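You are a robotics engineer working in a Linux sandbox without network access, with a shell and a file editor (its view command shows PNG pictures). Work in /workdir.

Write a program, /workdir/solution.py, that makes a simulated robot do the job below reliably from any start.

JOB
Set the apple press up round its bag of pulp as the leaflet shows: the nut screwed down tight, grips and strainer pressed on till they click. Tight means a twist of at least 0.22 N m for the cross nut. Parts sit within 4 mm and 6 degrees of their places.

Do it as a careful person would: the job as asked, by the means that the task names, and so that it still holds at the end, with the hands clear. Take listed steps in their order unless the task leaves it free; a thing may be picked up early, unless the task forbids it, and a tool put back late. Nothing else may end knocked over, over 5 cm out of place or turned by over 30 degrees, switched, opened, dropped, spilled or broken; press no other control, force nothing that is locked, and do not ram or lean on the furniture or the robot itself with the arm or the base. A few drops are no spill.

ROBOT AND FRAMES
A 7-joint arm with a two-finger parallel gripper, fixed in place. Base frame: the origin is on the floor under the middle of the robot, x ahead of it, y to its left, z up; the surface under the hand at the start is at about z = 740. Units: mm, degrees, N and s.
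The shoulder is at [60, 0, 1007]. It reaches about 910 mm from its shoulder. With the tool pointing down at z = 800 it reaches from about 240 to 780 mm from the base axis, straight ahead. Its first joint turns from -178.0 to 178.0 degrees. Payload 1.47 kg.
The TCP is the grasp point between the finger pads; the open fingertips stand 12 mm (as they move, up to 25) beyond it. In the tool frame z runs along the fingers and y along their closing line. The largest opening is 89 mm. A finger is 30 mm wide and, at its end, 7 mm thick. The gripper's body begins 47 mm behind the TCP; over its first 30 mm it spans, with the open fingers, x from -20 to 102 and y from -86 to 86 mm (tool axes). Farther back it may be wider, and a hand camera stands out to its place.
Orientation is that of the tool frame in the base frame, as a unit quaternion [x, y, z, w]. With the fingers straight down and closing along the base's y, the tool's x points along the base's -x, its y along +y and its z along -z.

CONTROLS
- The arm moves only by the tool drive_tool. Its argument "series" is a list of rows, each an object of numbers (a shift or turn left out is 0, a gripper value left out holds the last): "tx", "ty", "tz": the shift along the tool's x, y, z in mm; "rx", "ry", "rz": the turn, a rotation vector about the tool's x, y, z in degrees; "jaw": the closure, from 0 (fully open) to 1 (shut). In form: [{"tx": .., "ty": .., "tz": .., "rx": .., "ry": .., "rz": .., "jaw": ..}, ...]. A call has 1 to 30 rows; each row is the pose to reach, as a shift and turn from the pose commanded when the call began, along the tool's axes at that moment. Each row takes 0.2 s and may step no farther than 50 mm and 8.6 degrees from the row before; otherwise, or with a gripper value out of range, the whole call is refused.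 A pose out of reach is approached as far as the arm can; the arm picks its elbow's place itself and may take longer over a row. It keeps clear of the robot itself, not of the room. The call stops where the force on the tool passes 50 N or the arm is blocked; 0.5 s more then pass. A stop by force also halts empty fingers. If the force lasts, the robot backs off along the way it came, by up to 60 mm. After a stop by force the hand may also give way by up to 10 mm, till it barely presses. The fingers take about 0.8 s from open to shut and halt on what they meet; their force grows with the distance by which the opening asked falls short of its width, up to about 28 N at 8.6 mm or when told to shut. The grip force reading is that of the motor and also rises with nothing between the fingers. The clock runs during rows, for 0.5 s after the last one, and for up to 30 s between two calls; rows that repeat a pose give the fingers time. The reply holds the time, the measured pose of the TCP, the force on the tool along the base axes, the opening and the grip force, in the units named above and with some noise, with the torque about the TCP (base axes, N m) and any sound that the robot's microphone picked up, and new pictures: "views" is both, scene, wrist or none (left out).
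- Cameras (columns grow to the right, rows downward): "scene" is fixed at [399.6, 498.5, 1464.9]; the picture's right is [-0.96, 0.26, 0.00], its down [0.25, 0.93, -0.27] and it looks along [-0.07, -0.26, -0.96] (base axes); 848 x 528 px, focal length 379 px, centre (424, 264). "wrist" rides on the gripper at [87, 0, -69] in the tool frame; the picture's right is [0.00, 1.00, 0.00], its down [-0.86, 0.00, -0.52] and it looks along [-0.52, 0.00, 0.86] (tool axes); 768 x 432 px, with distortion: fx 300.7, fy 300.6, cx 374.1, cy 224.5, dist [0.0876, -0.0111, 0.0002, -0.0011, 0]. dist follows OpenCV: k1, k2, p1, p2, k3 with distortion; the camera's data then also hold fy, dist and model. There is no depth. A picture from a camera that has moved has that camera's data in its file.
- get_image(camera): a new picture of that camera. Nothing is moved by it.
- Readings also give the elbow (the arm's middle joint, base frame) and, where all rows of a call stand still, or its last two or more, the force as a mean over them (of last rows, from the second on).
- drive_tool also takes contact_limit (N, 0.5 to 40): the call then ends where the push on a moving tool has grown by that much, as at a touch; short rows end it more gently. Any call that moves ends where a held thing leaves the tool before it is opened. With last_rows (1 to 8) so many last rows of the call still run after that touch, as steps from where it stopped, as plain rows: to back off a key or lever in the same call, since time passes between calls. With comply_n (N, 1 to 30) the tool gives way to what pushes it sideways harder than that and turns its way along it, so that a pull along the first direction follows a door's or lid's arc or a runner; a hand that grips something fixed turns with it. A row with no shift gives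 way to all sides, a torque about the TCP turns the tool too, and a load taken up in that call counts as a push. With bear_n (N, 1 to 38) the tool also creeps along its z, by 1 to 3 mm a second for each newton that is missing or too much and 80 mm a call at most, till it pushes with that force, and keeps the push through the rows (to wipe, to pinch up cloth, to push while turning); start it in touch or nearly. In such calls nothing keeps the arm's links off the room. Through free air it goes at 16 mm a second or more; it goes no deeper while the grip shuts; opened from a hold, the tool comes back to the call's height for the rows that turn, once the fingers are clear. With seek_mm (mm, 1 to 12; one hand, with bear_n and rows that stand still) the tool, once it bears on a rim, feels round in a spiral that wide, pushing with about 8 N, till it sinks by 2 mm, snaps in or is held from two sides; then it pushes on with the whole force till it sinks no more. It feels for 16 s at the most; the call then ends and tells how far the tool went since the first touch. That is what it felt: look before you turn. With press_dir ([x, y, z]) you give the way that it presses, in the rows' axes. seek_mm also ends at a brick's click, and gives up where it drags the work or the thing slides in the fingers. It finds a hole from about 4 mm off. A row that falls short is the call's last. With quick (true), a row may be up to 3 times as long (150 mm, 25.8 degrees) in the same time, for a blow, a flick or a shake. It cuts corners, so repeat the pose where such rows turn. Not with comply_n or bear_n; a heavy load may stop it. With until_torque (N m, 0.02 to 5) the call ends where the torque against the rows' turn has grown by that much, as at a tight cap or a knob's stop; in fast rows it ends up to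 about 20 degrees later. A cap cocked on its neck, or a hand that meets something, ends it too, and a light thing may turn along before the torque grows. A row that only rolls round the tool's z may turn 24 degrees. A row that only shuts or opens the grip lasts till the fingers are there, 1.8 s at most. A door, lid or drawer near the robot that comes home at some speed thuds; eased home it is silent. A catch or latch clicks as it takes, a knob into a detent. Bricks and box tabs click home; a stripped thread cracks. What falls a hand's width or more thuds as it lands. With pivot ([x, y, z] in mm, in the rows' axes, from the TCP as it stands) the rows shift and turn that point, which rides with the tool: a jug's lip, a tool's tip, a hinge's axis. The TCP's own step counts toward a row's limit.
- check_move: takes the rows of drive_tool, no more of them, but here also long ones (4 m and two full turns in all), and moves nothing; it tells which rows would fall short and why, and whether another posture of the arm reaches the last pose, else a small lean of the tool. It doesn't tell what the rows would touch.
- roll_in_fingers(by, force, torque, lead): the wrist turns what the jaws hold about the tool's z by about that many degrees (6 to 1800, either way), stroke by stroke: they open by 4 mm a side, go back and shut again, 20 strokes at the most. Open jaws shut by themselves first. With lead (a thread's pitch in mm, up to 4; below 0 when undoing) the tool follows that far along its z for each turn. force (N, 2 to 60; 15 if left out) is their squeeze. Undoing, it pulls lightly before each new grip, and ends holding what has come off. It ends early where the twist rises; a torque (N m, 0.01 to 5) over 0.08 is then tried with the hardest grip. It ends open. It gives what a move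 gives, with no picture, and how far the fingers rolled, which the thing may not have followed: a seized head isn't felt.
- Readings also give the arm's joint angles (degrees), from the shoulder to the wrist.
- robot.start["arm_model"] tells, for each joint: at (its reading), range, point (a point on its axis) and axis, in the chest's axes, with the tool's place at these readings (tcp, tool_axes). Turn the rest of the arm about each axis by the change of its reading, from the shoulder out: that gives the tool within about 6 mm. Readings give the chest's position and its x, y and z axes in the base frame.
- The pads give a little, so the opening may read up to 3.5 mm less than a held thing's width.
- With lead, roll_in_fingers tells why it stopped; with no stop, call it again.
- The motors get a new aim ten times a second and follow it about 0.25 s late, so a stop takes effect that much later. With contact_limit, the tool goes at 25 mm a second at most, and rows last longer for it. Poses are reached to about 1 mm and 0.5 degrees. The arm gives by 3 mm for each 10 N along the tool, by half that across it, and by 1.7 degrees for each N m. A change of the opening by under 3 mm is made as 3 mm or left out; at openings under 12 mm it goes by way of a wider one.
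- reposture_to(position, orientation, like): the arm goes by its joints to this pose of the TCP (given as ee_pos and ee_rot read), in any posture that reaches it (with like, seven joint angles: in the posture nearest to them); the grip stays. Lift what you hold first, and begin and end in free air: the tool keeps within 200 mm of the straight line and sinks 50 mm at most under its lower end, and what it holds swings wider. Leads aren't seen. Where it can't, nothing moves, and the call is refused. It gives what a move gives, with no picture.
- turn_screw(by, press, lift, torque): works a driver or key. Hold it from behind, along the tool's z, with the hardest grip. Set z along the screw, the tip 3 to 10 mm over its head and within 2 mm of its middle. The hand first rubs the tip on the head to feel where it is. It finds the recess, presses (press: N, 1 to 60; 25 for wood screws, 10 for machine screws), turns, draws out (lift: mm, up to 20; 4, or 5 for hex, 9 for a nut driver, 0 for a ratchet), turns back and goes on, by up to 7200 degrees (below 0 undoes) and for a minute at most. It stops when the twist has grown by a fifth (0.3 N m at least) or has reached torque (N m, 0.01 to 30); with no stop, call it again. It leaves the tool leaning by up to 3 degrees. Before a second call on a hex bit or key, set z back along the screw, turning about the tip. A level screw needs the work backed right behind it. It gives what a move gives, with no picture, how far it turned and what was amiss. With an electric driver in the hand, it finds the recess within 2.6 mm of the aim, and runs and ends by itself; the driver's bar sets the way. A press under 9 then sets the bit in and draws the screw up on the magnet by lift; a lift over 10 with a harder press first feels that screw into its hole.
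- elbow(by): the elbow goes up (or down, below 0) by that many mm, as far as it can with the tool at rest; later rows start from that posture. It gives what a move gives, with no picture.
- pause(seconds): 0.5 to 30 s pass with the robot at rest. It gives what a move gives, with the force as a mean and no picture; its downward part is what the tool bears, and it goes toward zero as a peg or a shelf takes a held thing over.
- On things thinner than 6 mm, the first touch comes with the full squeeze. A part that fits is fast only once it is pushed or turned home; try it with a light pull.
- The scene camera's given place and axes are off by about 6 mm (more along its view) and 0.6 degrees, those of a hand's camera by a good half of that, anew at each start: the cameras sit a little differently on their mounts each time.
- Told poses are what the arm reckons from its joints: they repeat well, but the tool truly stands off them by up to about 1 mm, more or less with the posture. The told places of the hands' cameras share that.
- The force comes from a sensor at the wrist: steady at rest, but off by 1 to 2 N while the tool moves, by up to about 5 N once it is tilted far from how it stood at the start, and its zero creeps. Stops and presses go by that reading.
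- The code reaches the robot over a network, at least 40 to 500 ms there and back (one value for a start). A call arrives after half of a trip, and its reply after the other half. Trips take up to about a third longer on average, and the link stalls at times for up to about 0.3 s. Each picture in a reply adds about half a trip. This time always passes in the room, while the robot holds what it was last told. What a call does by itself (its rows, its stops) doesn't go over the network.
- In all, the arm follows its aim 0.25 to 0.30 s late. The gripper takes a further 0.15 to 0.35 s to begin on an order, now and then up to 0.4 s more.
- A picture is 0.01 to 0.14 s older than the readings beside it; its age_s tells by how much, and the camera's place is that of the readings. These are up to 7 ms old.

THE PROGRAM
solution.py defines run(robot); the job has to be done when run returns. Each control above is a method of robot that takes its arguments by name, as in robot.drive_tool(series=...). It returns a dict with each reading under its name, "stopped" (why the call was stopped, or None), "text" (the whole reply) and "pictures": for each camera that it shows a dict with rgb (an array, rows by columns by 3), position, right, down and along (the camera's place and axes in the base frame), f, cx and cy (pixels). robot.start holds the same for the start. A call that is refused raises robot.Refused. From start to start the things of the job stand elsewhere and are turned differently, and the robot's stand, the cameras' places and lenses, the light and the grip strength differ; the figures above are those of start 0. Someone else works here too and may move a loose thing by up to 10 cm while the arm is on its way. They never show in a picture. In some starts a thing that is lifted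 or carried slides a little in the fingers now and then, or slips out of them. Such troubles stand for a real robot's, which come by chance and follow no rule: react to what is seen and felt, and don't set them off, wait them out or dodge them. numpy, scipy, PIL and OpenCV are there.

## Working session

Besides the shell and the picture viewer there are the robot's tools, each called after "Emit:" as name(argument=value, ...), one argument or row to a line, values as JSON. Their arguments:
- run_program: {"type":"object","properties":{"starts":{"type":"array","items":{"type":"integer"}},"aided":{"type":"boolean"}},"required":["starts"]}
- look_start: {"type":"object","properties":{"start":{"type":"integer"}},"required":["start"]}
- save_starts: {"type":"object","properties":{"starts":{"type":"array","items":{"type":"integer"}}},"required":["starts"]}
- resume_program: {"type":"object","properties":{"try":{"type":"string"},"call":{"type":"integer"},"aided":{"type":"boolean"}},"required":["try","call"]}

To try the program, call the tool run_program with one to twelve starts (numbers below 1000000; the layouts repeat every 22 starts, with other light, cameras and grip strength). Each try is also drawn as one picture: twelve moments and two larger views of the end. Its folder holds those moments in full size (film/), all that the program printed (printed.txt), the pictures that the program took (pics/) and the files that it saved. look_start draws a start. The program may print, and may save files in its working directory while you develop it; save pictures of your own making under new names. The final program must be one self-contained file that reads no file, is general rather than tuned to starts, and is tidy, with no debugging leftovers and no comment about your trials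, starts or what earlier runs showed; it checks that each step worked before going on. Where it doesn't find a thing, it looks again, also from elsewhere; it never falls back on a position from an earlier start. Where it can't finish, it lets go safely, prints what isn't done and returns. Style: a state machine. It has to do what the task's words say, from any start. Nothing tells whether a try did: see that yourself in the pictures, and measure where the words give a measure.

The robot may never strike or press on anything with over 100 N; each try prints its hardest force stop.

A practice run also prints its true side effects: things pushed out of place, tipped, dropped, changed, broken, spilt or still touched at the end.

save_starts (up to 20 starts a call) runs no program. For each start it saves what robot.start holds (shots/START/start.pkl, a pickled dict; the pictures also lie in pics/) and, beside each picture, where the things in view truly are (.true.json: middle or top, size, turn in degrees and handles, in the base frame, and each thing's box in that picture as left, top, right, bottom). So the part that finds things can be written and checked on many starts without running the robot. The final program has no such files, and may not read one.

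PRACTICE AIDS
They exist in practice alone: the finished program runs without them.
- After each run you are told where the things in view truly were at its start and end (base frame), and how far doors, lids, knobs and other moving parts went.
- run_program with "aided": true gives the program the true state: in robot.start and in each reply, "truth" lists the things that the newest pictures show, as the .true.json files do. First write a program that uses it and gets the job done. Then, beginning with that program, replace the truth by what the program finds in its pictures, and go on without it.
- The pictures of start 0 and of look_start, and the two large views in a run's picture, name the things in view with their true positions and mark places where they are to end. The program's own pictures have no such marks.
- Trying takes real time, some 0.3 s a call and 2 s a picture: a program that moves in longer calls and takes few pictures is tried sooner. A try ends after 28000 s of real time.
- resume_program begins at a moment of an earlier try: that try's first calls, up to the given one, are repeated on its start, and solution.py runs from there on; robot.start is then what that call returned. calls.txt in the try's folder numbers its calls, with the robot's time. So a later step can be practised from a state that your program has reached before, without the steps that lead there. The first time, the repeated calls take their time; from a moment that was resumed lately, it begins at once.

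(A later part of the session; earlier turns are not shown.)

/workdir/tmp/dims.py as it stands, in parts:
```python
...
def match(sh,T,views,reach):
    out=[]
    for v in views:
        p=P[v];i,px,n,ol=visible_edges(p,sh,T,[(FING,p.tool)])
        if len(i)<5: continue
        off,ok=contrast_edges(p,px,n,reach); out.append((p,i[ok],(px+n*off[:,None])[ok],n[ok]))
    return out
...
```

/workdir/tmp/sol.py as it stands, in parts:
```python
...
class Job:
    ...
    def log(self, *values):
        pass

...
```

Emit:
run_program(
  starts=[66,67,68,69,70,71,72,73,74,75,76,77],
)

```text
start 66: the program ran to its end; ended at 1240 s after 592 calls; force stops 0; side effects: none; picture: runs/026_start66/film.png
truly, at the start (base frame, mm): half plate middle [560.0, 166.0, 758.0], turned -46.0 degrees; half plate middle [661.0, 283.0, 758.0], turned -40.0 degrees; press block middle [625.0, -126.0, 752.0], turned -44.0 degrees; press block middle [406.0, 147.0, 752.0], turned 43.0 degrees; press block middle [455.0, 83.0, 752.0], turned 26.0 degrees; press block middle [506.0, 27.0, 752.0], turned 60.0 degrees; press block middle [569.0, -12.0, 752.0], turned 39.0 degrees; press block middle [653.0, -59.0, 752.0], turned -41.0 degrees; thrust plate middle [784.0, 105.0, 753.0], turned 94.0 degrees; blue juice dish middle [199.0, 344.0, 762.0], turned 47.0 degrees; green basket half middle [584.0, 580.0, 792.0], turned 68.0 degrees; red basket half middle [232.0, 512.0, 792.0], turned 116.0 degrees; basket pin middle [117.0, 659.0, 795.0], turned -45.0 degrees; basket pin middle [156.0, 698.0, 795.0], turned -45.0 degrees; cross nut middle [11.0, 684.0, 755.0], turned 72.0 degrees; outlet strainer middle [79.0, 621.0, 791.0], turned -45.0 degrees
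truly, at the end (base frame, mm): half plate middle [477.0, 404.0, 908.0], turned -45.0 degrees; half plate middle [424.0, 350.0, 908.0], turned 135.0 degrees; press block middle [424.0, 404.0, 930.0], turned 46.0 degrees; press block middle [425.0, 403.0, 962.0], turned 46.0 degrees; press block middle [478.0, 404.0, 946.0], turned 135.0 degrees; press block middle [478.0, 350.0, 962.0], turned -135.0 degrees; press block middle [425.0, 349.0, 946.0], turned -45.0 degrees; press block middle [478.0, 350.0, 930.0], turned 46.0 degrees; thrust plate middle [451.0, 377.0, 987.0], turned 131.0 degrees; blue juice dish middle [335.0, 261.0, 762.0], turned -45.0 degrees; green basket half middle [476.0, 404.0, 862.0], turned -44.0 degrees; red basket half middle [424.0, 350.0, 862.0], turned 135.0 degrees; basket pin middle [380.0, 447.0, 868.0], turned 16.0 degrees; basket pin middle [521.0, 307.0, 868.0], turned -164.0 degrees; cross nut middle [451.0, 377.0, 1020.0], turned 10.0 degrees; outlet strainer middle [353.0, 279.0, 818.0], turned 46.0 degrees
The press is set up.

start 67: the program ran to its end; ended at 1376 s after 726 calls; force stops 0; side effects: none; picture: runs/026_start67/film.png
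truly, at the start (base frame, mm): half plate middle [590.0, 162.0, 758.0], turned -43.0 degrees; half plate middle [692.0, 266.0, 758.0], turned -42.0 degrees; press block middle [363.0, 145.0, 752.0], turned -84.0 degrees; press block middle [448.0, 96.0, 752.0], turned 51.0 degrees; press block middle [472.0, 50.0, 752.0], turned 51.0 degrees; press block middle [517.0, 25.0, 752.0], turned 51.0 degrees; press block middle [560.0, -5.0, 752.0], turned 40.0 degrees; press block middle [668.0, -136.0, 752.0], turned -43.0 degrees; thrust plate middle [789.0, 37.0, 753.0], turned -111.0 degrees; blue juice dish middle [284.0, 309.0, 762.0], turned -36.0 degrees; green basket half middle [324.0, 617.0, 792.0], turned -23.0 degrees; red basket half middle [199.0, 534.0, 792.0], turned 135.0 degrees; basket pin middle [117.0, 659.0, 795.0], turned -45.0 degrees; basket pin middle [156.0, 698.0, 795.0], turned -45.0 degrees; cross nut middle [66.0, 437.0, 755.0], turned -35.0 degrees; outlet strainer middle [79.0, 621.0, 791.0], turned -45.0 degrees
truly, at the end (base frame, mm): half plate middle [476.0, 403.0, 908.0], turned -45.0 degrees; half plate middle [423.0, 350.0, 908.0], turned 135.0 degrees; press block middle [423.0, 350.0, 946.0], turned 136.0 degrees; press block middle [476.0, 351.0, 962.0], turned 46.0 degrees; press block middle [421.0, 403.0, 962.0], turned -134.0 degrees; press block middle [476.0, 404.0, 946.0], turned 136.0 degrees; press block middle [476.0, 350.0, 930.0], turned 45.0 degrees; press block middle [422.0, 403.0, 930.0], turned 45.0 degrees; thrust plate middle [450.0, 377.0, 987.0], turned -67.0 degrees; blue juice dish middle [335.0, 261.0, 762.0], turned -45.0 degrees; green basket half middle [477.0, 404.0, 862.0], turned -45.0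 degrees; red basket half middle [424.0, 351.0, 862.0], turned 135.0 degrees; basket pin middle [380.0, 448.0, 868.0], turned 15.0 degrees; basket pin middle [521.0, 307.0, 868.0], turned -150.0 degrees; cross nut middle [451.0, 377.0, 1020.0], turned 160.0 degrees; outlet strainer middle [353.0, 279.0, 818.0], turned 135.0 degrees
green half: the press isn't seen well
green half: the press isn't seen well
green half: the press isn't seen well
green half: the press isn't seen well
nut: it met something as it was tipped
The press is set up.

start 68: the program ran to its end; ended at 1549 s after 672 calls; force stops 0; side effects: none; picture: runs/026_start68/film.png
truly, at the start (base frame, mm): half plate middle [474.0, -255.0, 758.0], turned -78.0 degrees; half plate middle [593.0, -278.0, 758.0], turned -78.0 degrees; press block middle [263.0, -519.0, 752.0], turned 81.0 degrees; press block middle [327.0, -103.0, 752.0], turned 121.0 degrees; press block middle [341.0, -239.0, 752.0], turned -80.0 degrees; press block middle [336.0, -361.0, 752.0], turned -2.0 degrees; press block middle [365.0, -424.0, 752.0], turned 178.0 degrees; press block middle [402.0, -568.0, 752.0], turned -70.0 degrees; thrust plate middle [524.0, -461.0, 753.0], turned 129.0 degrees; blue juice dish middle [614.0, 263.0, 762.0], turned 95.0 degrees; green basket half middle [690.0, 107.0, 792.0], turned -167.0 degrees; red basket half middle [393.0, 182.0, 792.0], turned 142.0 degrees; basket pin middle [499.0, 383.0, 795.0], turned -90.0 degrees; basket pin middle [554.0, 383.0, 795.0], turned -90.0 degrees; cross nut middle [335.0, 379.0, 755.0], turned 37.0 degrees; outlet strainer middle [445.0, 383.0, 791.0], turned -90.0 degrees
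truly, at the end (base frame, mm): half plate middle [573.0, -53.0, 908.0], turned -90.0 degrees; half plate middle [498.0, -52.0, 908.0], turned 90.0 degrees; press block middle [574.0, -52.0, 946.0], turned 90.0 degrees; press block middle [535.0, -14.0, 962.0], turned -179.0 degrees; press block middle [535.0, -90.0, 930.0], turned 0.0 degrees; press block middle [535.0, -90.0, 962.0], turned 1.0 degrees; press block middle [498.0, -52.0, 946.0], turned -90.0 degrees; press block middle [535.0, -14.0, 930.0], turned 0.0 degrees; thrust plate middle [535.0, -53.0, 987.0], turned 165.0 degrees; blue juice dish middle [370.0, -51.0, 762.0], turned 90.0 degrees; green basket half middle [573.0, -54.0, 862.0], turned -90.0 degrees; red basket half middle [498.0, -53.0, 862.0], turned 90.0 degrees; basket pin middle [535.0, -152.0, 868.0], turned 143.0 degrees; basket pin middle [535.0, 46.0, 868.0], turned -48.0 degrees; cross nut middle [535.0, -52.0, 1020.0], turned 140.0 degrees; outlet strainer middle [397.0, -52.0, 818.0], turned 76.0 degrees
green half: the arm was stopped on its way
nut: the arm was stopped on its way
The press is set up.

start 69: the program ran to its end; ended at 1102 s after 580 calls; force stops 0; side effects: none; picture: runs/026_start69/film.png
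truly, at the start (base frame, mm): half plate middle [488.0, 240.0, 758.0], turned -47.0 degrees; half plate middle [607.0, 301.0, 758.0], turned -49.0 degrees; press block middle [320.0, 211.0, 752.0], turned 52.0 degrees; press block middle [374.0, 181.0, 752.0], turned 43.0 degrees; press block middle [427.0, 117.0, 752.0], turned 35.0 degrees; press block middle [305.0, 275.0, 752.0], turned 40.0 degrees; press block middle [476.0, 51.0, 752.0], turned 43.0 degrees; press block middle [538.0, 8.0, 752.0], turned -106.0 degrees; thrust plate middle [648.0, 118.0, 753.0], turned 132.0 degrees; blue juice dish middle [145.0, 363.0, 762.0], turned 16.0 degrees; green basket half middle [257.0, 737.0, 792.0], turned -34.0 degrees; red basket half middle [135.0, 571.0, 792.0], turned 125.0 degrees; basket pin middle [46.0, 730.0, 795.0], turned -45.0 degrees; basket pin middle [85.0, 769.0, 795.0], turned -45.0 degrees; cross nut middle [-34.0, 540.0, 760.0], turned -49.0 degrees; outlet strainer middle [9.0, 692.0, 791.0], turned -45.0 degrees
truly, at the end (base frame, mm): half plate middle [353.0, 420.0, 908.0], turned 135.0 degrees; half plate middle [406.0, 474.0, 908.0], turned -45.0 degrees; press block middle [406.0, 420.0, 962.0], turned 46.0 degrees; press block middle [353.0, 419.0, 946.0], turned -45.0 degrees; press block middle [406.0, 474.0, 946.0], turned 135.0 degrees; press block middle [352.0, 474.0, 962.0], turned 46.0 degrees; press block middle [406.0, 419.0, 930.0], turned 46.0 degrees; press block middle [353.0, 474.0, 930.0], turned -134.0 degrees; thrust plate middle [379.0, 448.0, 987.0], turned 174.0 degrees; blue juice dish middle [265.0, 331.0, 762.0], turned 135.0 degrees; green basket half middle [407.0, 474.0, 862.0], turned -45.0 degrees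; red basket half middle [353.0, 421.0, 862.0], turned 135.0 degrees; basket pin middle [310.0, 518.0, 868.0], turned 14.0 degrees; basket pin middle [451.0, 377.0, 868.0], turned 30.0 degrees; cross nut middle [380.0, 448.0, 1020.0], turned -179.0 degrees; outlet strainer middle [282.0, 350.0, 818.0], turned 60.0 degrees
The press is set up.

start 70: the program ran to its end; ended at 1190 s after 615 calls; force stops 0; side effects: none; picture: runs/026_start70/film.png
truly, at the start (base frame, mm): half plate middle [440.0, -324.0, 758.0], turned -90.0 degrees; half plate middle [566.0, -327.0, 758.0], turned -86.0 degrees; press block middle [269.0, -90.0, 752.0], turned -98.0 degrees; press block middle [286.0, -270.0, 752.0], turned -36.0 degrees; press block middle [308.0, -360.0, 752.0], turned 2.0 degrees; press block middle [279.0, -408.0, 752.0], turned -4.0 degrees; press block middle [364.0, -482.0, 752.0], turned 33.0 degrees; press block middle [324.0, -611.0, 752.0], turned -68.0 degrees; thrust plate middle [509.0, -507.0, 753.0], turned -91.0 degrees; blue juice dish middle [304.0, 116.0, 762.0], turned 22.0 degrees; green basket half middle [662.0, 141.0, 792.0], turned -161.0 degrees; red basket half middle [435.0, 141.0, 792.0], turned 88.0 degrees; basket pin middle [449.0, 333.0, 795.0], turned -90.0 degrees; basket pin middle [504.0, 333.0, 795.0], turned -90.0 degrees; cross nut middle [280.0, 297.0, 755.0], turned -94.0 degrees; outlet strainer middle [395.0, 333.0, 791.0], turned -90.0 degrees
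truly, at the end (base frame, mm): half plate middle [523.0, -101.0, 908.0], turned -89.0 degrees; half plate middle [448.0, -102.0, 908.0], turned 91.0 degrees; press block middle [486.0, -64.0, 962.0], turned 0.0 degrees; press block middle [485.0, -64.0, 930.0], turned 1.0 degrees; press block middle [524.0, -102.0, 946.0], turned -89.0 degrees; press block middle [448.0, -102.0, 946.0], turned 91.0 degrees; press block middle [486.0, -140.0, 930.0], turned -179.0 degrees; press block middle [487.0, -140.0, 962.0], turned 0.0 degrees; thrust plate middle [486.0, -102.0, 987.0], turned -61.0 degrees; blue juice dish middle [321.0, -103.0, 762.0], turned -90.0 degrees; green basket half middle [523.0, -101.0, 862.0], turned -90.0 degrees; red basket half middle [448.0, -101.0, 862.0], turned 90.0 degrees; basket pin middle [486.0, -201.0, 868.0], turned 136.0 degrees; basket pin middle [485.0, -2.0, 868.0], turned -30.0 degrees; cross nut middle [485.0, -102.0, 1020.0], turned 107.0 degrees; outlet strainer middle [347.0, -102.0, 818.0], turned 76.0 degrees
half plate: the fingers didn't close on it
The press is set up.

start 71: the program ran to its end; ended at 1159 s after 608 calls; force stops 0; side effects: none; picture: runs/026_start71/film.png
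truly, at the start (base frame, mm): half plate middle [484.0, -226.0, 758.0], turned -84.0 degrees; half plate middle [610.0, -213.0, 758.0], turned -117.0 degrees; press block middle [350.0, -100.0, 752.0], turned -162.0 degrees; press block middle [325.0, -291.0, 752.0], turned 8.0 degrees; press block middle [345.0, -247.0, 752.0], turned 0.0 degrees; press block middle [336.0, -533.0, 752.0], turned 163.0 degrees; press block middle [417.0, -368.0, 752.0], turned -5.0 degrees; press block middle [347.0, -465.0, 752.0], turned -8.0 degrees; thrust plate middle [611.0, -483.0, 753.0], turned -86.0 degrees; blue juice dish middle [310.0, 308.0, 762.0], turned 28.0 degrees; green basket half middle [758.0, 220.0, 792.0], turned -8.0 degrees; red basket half middle [493.0, 268.0, 792.0], turned -61.0 degrees; basket pin middle [499.0, 433.0, 795.0], turned -90.0 degrees; basket pin middle [554.0, 433.0, 795.0], turned -90.0 degrees; cross nut middle [362.0, 527.0, 755.0], turned 161.0 degrees; outlet strainer middle [445.0, 433.0, 791.0], turned -90.0 degrees
truly, at the end (base frame, mm): half plate middle [573.0, -2.0, 908.0], turned -90.0 degrees; half plate middle [497.0, -2.0, 908.0], turned 90.0 degrees; press block middle [535.0, 36.0, 962.0], turned -180.0 degrees; press block middle [573.0, -2.0, 946.0], turned 90.0 degrees; press block middle [534.0, -40.0, 962.0], turned -180.0 degrees; press block middle [535.0, -40.0, 930.0], turned 180.0 degrees; press block middle [535.0, 36.0, 930.0], turned 0.0 degrees; press block middle [497.0, -2.0, 946.0], turned -90.0 degrees; thrust plate middle [535.0, -3.0, 987.0], turned -43.0 degrees; blue juice dish middle [371.0, -2.0, 762.0], turned -90.0 degrees; green basket half middle [573.0, -2.0, 862.0], turned -90.0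 degrees; red basket half middle [497.0, -2.0, 862.0], turned 90.0 degrees; basket pin middle [535.0, -101.0, 868.0], turned 136.0 degrees; basket pin middle [535.0, 98.0, 868.0], turned -44.0 degrees; cross nut middle [535.0, -2.0, 1020.0], turned 120.0 degrees; outlet strainer middle [397.0, -2.0, 818.0], turned 75.0 degrees
nut: it met something as it was tipped
The press is set up.

start 72: the program ran to its end; ended at 1263 s after 662 calls; force stops 0; side effects: none; picture: runs/026_start72/film.png
truly, at the start (base frame, mm): half plate middle [477.0, -195.0, 758.0], turned -89.0 degrees; half plate middle [608.0, -178.0, 758.0], turned -127.0 degrees; press block middle [363.0, -314.0, 752.0], turned 9.0 degrees; press block middle [328.0, -106.0, 752.0], turned -165.0 degrees; press block middle [348.0, -190.0, 752.0], turned -12.0 degrees; press block middle [325.0, -253.0, 752.0], turned 11.0 degrees; press block middle [418.0, -402.0, 752.0], turned 132.0 degrees; press block middle [330.0, -467.0, 752.0], turned 83.0 degrees; thrust plate middle [553.0, -375.0, 753.0], turned -94.0 degrees; blue juice dish middle [345.0, 530.0, 762.0], turned -107.0 degrees; green basket half middle [647.0, 248.0, 792.0], turned 140.0 degrees; red basket half middle [424.0, 327.0, 792.0], turned 94.0 degrees; basket pin middle [499.0, 483.0, 795.0], turned -90.0 degrees; basket pin middle [554.0, 483.0, 795.0], turned -90.0 degrees; cross nut middle [293.0, 336.0, 755.0], turned -83.0 degrees; outlet strainer middle [445.0, 483.0, 791.0], turned -90.0 degrees
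truly, at the end (base frame, mm): half plate middle [498.0, 49.0, 908.0], turned 90.0 degrees; half plate middle [573.0, 50.0, 908.0], turned -90.0 degrees; press block middle [498.0, 50.0, 946.0], turned -91.0 degrees; press block middle [536.0, 89.0, 962.0], turned 180.0 degrees; press block middle [536.0, 13.0, 962.0], turned 0.0 degrees; press block middle [574.0, 50.0, 946.0], turned 90.0 degrees; press block middle [535.0, 12.0, 930.0], turned 180.0 degrees; press block middle [536.0, 88.0, 930.0], turned 180.0 degrees; thrust plate middle [535.0, 49.0, 987.0], turned -67.0 degrees; blue juice dish middle [371.0, 48.0, 762.0], turned 90.0 degrees; green basket half middle [573.0, 50.0, 862.0], turned -90.0 degrees; red basket half middle [497.0, 50.0, 862.0], turned 90.0 degrees; basket pin middle [535.0, 149.0, 868.0], turned -29.0 degrees; basket pin middle [535.0, -50.0, 868.0], turned 136.0 degrees; cross nut middle [535.0, 48.0, 1020.0], turned 136.0 degrees; outlet strainer middle [397.0, 48.0, 818.0], turned 15.0 degrees
block: the arm was stopped on its way
The press is set up.

start 73: the program ran to its end; ended at 685 s after 344 calls; force stops 0; side effects: none; picture: runs/026_start73/film.png
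truly, at the start (base frame, mm): half plate middle [505.0, 225.0, 758.0], turned -44.0 degrees; half plate middle [600.0, 294.0, 758.0], turned -48.0 degrees; press block middle [358.0, 175.0, 752.0], turned 38.0 degrees; press block middle [293.0, 231.0, 752.0], turned 24.0 degrees; press block middle [424.0, 122.0, 752.0], turned 65.0 degrees; press block middle [483.0, 63.0, 752.0], turned 44.0 degrees; press block middle [573.0, 40.0, 752.0], turned 55.0 degrees; press block middle [759.0, 16.0, 752.0], turned 60.0 degrees; thrust plate middle [690.0, 116.0, 753.0], turned -125.0 degrees; blue juice dish middle [143.0, 387.0, 762.0], turned 24.0 degrees; green basket half middle [373.0, 610.0, 792.0], turned -115.0 degrees; red basket half middle [175.0, 536.0, 792.0], turned 138.0 degrees; basket pin middle [82.0, 694.0, 795.0], turned -45.0 degrees; basket pin middle [121.0, 733.0, 795.0], turned -45.0 degrees; cross nut middle [220.0, 813.0, 755.0], turned 163.0 degrees; outlet strainer middle [44.0, 656.0, 791.0], turned -45.0 degrees
truly, at the end (base frame, mm): half plate middle [442.0, 439.0, 908.0], turned -45.0 degrees; half plate middle [390.0, 386.0, 908.0], turned 135.0 degrees; press block middle [443.0, 386.0, 930.0], turned 45.0 degrees; press block middle [293.0, 231.0, 752.0], turned 24.0 degrees; press block middle [424.0, 122.0, 752.0], turned 65.0 degrees; press block middle [180.0, 599.0, 751.0], turned 1.0 degrees; press block middle [389.0, 440.0, 930.0], turned 45.0 degrees; press block middle [389.0, 386.0, 946.0], turned 136.0 degrees; thrust plate middle [690.0, 116.0, 753.0], turned -125.0 degrees; blue juice dish middle [143.0, 387.0, 762.0], turned 24.0 degrees; green basket half middle [442.0, 439.0, 862.0], turned -45.0 degrees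; red basket half middle [389.0, 386.0, 862.0], turned 135.0 degrees; basket pin middle [486.0, 342.0, 868.0], turned 0.0 degrees; cross nut middle [220.0, 813.0, 755.0], turned 163.0 degrees; outlet strainer middle [44.0, 656.0, 791.0], turned -45.0 degrees; yellow grip middle [679.0, -48.0, 752.0], turned -31.0 degrees
block: the arm was stopped on its way
block: it isn't seen in the fingers
block: it isn't seen in the fingers
block: it isn't seen in the fingers
block: it isn't seen in the fingers
block: it isn't seen in the fingers
Not done: block, block, block, thrust plate, nut, grip, grip, dish, strainer

start 74: the program ran to its end; ended at 1156 s after 613 calls; force stops 0; side effects: none; picture: runs/026_start74/film.png
truly, at the start (base frame, mm): half plate middle [444.0, -386.0, 758.0], turned -90.0 degrees; half plate middle [559.0, -317.0, 758.0], turned -71.0 degrees; press block middle [264.0, -164.0, 752.0], turned 124.0 degrees; press block middle [314.0, 31.0, 752.0], turned 79.0 degrees; press block middle [467.0, -495.0, 752.0], turned 175.0 degrees; press block middle [311.0, -582.0, 752.0], turned 0.0 degrees; press block middle [314.0, -454.0, 752.0], turned 7.0 degrees; press block middle [313.0, -303.0, 752.0], turned 47.0 degrees; thrust plate middle [459.0, -598.0, 753.0], turned -115.0 degrees; blue juice dish middle [337.0, 423.0, 762.0], turned -57.0 degrees; green basket half middle [622.0, 193.0, 792.0], turned 127.0 degrees; red basket half middle [423.0, 183.0, 792.0], turned 99.0 degrees; basket pin middle [449.0, 333.0, 795.0], turned -90.0 degrees; basket pin middle [504.0, 333.0, 795.0], turned -90.0 degrees; cross nut middle [272.0, 177.0, 755.0], turned -125.0 degrees; outlet strainer middle [395.0, 333.0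, 791.0], turned -90.0 degrees
truly, at the end (base frame, mm): half plate middle [448.0, -101.0, 908.0], turned 90.0 degrees; half plate middle [523.0, -101.0, 908.0], turned -90.0 degrees; press block middle [485.0, -63.0, 930.0], turned 180.0 degrees; press block middle [485.0, -63.0, 962.0], turned 0.0 degrees; press block middle [485.0, -139.0, 962.0], turned 180.0 degrees; press block middle [447.0, -101.0, 946.0], turned -90.0 degrees; press block middle [485.0, -139.0, 930.0], turned 0.0 degrees; press block middle [523.0, -101.0, 946.0], turned -90.0 degrees; thrust plate middle [486.0, -101.0, 987.0], turned -77.0 degrees; blue juice dish middle [321.0, -102.0, 762.0], turned -90.0 degrees; green basket half middle [523.0, -101.0, 862.0], turned -90.0 degrees; red basket half middle [447.0, -102.0, 862.0], turned 90.0 degrees; basket pin middle [486.0, -201.0, 868.0], turned 135.0 degrees; basket pin middle [485.0, -2.0, 868.0], turned -30.0 degrees; cross nut middle [485.0, -102.0, 1020.0], turned 108.0 degrees; outlet strainer middle [347.0, -102.0, 818.0], turned 74.0 degrees
block: the fingers didn't close on it
The press is set up.

start 75: the program ran to its end; ended at 1411 s after 710 calls; force stops 0; side effects: none; picture: runs/026_start75/film.png
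truly, at the start (base frame, mm): half plate middle [438.0, -218.0, 758.0], turned -81.0 degrees; half plate middle [568.0, -252.0, 758.0], turned -73.0 degrees; press block middle [281.0, -92.0, 752.0], turned 12.0 degrees; press block middle [300.0, -162.0, 752.0], turned 9.0 degrees; press block middle [573.0, -439.0, 752.0], turned 140.0 degrees; press block middle [299.0, -358.0, 752.0], turned 12.0 degrees; press block middle [436.0, -409.0, 752.0], turned 59.0 degrees; press block middle [307.0, -419.0, 752.0], turned -5.0 degrees; thrust plate middle [279.0, -508.0, 753.0], turned 5.0 degrees; blue juice dish middle [290.0, 210.0, 762.0], turned 175.0 degrees; green basket half middle [634.0, 248.0, 792.0], turned 105.0 degrees; red basket half middle [429.0, 265.0, 792.0], turned 110.0 degrees; basket pin middle [449.0, 433.0, 795.0], turned -90.0 degrees; basket pin middle [504.0, 433.0, 795.0], turned -90.0 degrees; cross nut middle [599.0, 496.0, 755.0], turned 107.0 degrees; outlet strainer middle [395.0, 433.0, 791.0], turned -90.0 degrees
truly, at the end (base frame, mm): half plate middle [448.0, -2.0, 908.0], turned 90.0 degrees; half plate middle [523.0, -1.0, 908.0], turned -90.0 degrees; press block middle [487.0, 36.0, 962.0], turned -180.0 degrees; press block middle [485.0, -40.0, 962.0], turned -180.0 degrees; press block middle [485.0, -40.0, 930.0], turned -180.0 degrees; press block middle [524.0, -2.0, 946.0], turned -91.0 degrees; press block middle [448.0, -2.0, 946.0], turned 89.0 degrees; press block middle [486.0, 36.0, 930.0], turned 0.0 degrees; thrust plate middle [486.0, -2.0, 987.0], turned 66.0 degrees; blue juice dish middle [320.0, -2.0, 762.0], turned -90.0 degrees; green basket half middle [524.0, -2.0, 862.0], turned -90.0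 degrees; red basket half middle [448.0, -2.0, 862.0], turned 90.0 degrees; basket pin middle [486.0, 98.0, 868.0], turned -74.0 degrees; basket pin middle [486.0, -102.0, 868.0], turned 112.0 degrees; cross nut middle [485.0, -2.0, 1020.0], turned 109.0 degrees; outlet strainer middle [347.0, -2.0, 818.0], turned 74.0 degrees
green half: the arm was stopped on its way
pin: the arm was stopped on its way
block: the fingers didn't close on it
The press is set up.

start 76: the program ran to its end; ended at 1248 s after 616 calls; force stops 0; side effects: none; picture: runs/026_start76/film.png
truly, at the start (base frame, mm): half plate middle [514.0, 229.0, 758.0], turned -37.0 degrees; half plate middle [594.0, 361.0, 758.0], turned -35.0 degrees; press block middle [196.0, 311.0, 752.0], turned -95.0 degrees; press block middle [280.0, 253.0, 752.0], turned 42.0 degrees; press block middle [425.0, 125.0, 752.0], turned 52.0 degrees; press block middle [476.0, 85.0, 752.0], turned 28.0 degrees; press block middle [622.0, -9.0, 752.0], turned -84.0 degrees; press block middle [522.0, 36.0, 752.0], turned -144.0 degrees; thrust plate middle [738.0, 133.0, 753.0], turned -98.0 degrees; blue juice dish middle [113.0, 388.0, 762.0], turned 64.0 degrees; green basket half middle [317.0, 699.0, 792.0], turned -125.0 degrees; red basket half middle [163.0, 575.0, 792.0], turned -41.0 degrees; basket pin middle [46.0, 730.0, 795.0], turned -45.0 degrees; basket pin middle [85.0, 769.0, 795.0], turned -45.0 degrees; cross nut middle [-114.0, 642.0, 755.0], turned 152.0 degrees; outlet strainer middle [9.0, 692.0, 791.0], turned -45.0 degrees
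truly, at the end (base frame, mm): half plate middle [406.0, 473.0, 908.0], turned -44.0 degrees; half plate middle [354.0, 419.0, 908.0], turned 136.0 degrees; press block middle [407.0, 419.0, 962.0], turned -134.0 degrees; press block middle [352.0, 473.0, 962.0], turned 46.0 degrees; press block middle [353.0, 419.0, 946.0], turned -45.0 degrees; press block middle [407.0, 419.0, 930.0], turned 46.0 degrees; press block middle [406.0, 473.0, 946.0], turned 135.0 degrees; press block middle [353.0, 473.0, 930.0], turned -134.0 degrees; thrust plate middle [379.0, 447.0, 987.0], turned -52.0 degrees; blue juice dish middle [262.0, 331.0, 762.0], turned 135.0 degrees; green basket half middle [407.0, 474.0, 862.0], turned -45.0 degrees; red basket half middle [354.0, 420.0, 862.0], turned 135.0 degrees; basket pin middle [310.0, 517.0, 868.0], turned -149.0 degrees; basket pin middle [451.0, 377.0, 868.0], turned -30.0 degrees; cross nut middle [380.0, 448.0, 1020.0], turned 4.0 degrees; outlet strainer middle [282.0, 350.0, 818.0], turned 59.0 degrees
The press is set up.

start 77: the program ran to its end; ended at 1236 s after 573 calls; force stops 0; side effects: none; picture: runs/026_start77/film.png
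truly, at the start (base frame, mm): half plate middle [433.0, -265.0, 758.0], turned -82.0 degrees; half plate middle [553.0, -221.0, 758.0], turned -84.0 degrees; press block middle [277.0, -56.0, 752.0], turned 3.0 degrees; press block middle [312.0, -145.0, 752.0], turned 176.0 degrees; press block middle [278.0, -252.0, 752.0], turned 2.0 degrees; press block middle [269.0, -301.0, 752.0], turned 5.0 degrees; press block middle [309.0, -363.0, 752.0], turned 8.0 degrees; press block middle [357.0, -451.0, 752.0], turned 6.0 degrees; thrust plate middle [542.0, -437.0, 753.0], turned -157.0 degrees; blue juice dish middle [274.0, 108.0, 762.0], turned 56.0 degrees; green basket half middle [602.0, 280.0, 792.0], turned 148.0 degrees; red basket half middle [398.0, 249.0, 792.0], turned 92.0 degrees; basket pin middle [449.0, 433.0, 795.0], turned -90.0 degrees; basket pin middle [504.0, 433.0, 795.0], turned -90.0 degrees; cross nut middle [259.0, 338.0, 755.0], turned 124.0 degrees; outlet strainer middle [395.0, 433.0, 791.0], turned -90.0 degrees
truly, at the end (base frame, mm): half plate middle [522.0, -1.0, 908.0], turned -89.0 degrees; half plate middle [447.0, -2.0, 908.0], turned 91.0 degrees; press block middle [484.0, 36.0, 962.0], turned -178.0 degrees; press block middle [447.0, -3.0, 946.0], turned 91.0 degrees; press block middle [522.0, -1.0, 946.0], turned 91.0 degrees; press block middle [485.0, -39.0, 962.0], turned -178.0 degrees; press block middle [485.0, -40.0, 930.0], turned 2.0 degrees; press block middle [484.0, 36.0, 930.0], turned 1.0 degrees; thrust plate middle [485.0, -2.0, 987.0], turned -111.0 degrees; blue juice dish middle [321.0, -2.0, 762.0], turned 89.0 degrees; green basket half middle [522.0, -1.0, 862.0], turned -90.0 degrees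; red basket half middle [447.0, -1.0, 862.0], turned 90.0 degrees; basket pin middle [485.0, -101.0, 868.0], turned 136.0 degrees; basket pin middle [484.0, 98.0, 868.0], turned -44.0 degrees; cross nut middle [485.0, -2.0, 1020.0], turned -56.0 degrees; outlet strainer middle [347.0, -2.0, 818.0], turned 75.0 degrees
The press is set up.
```

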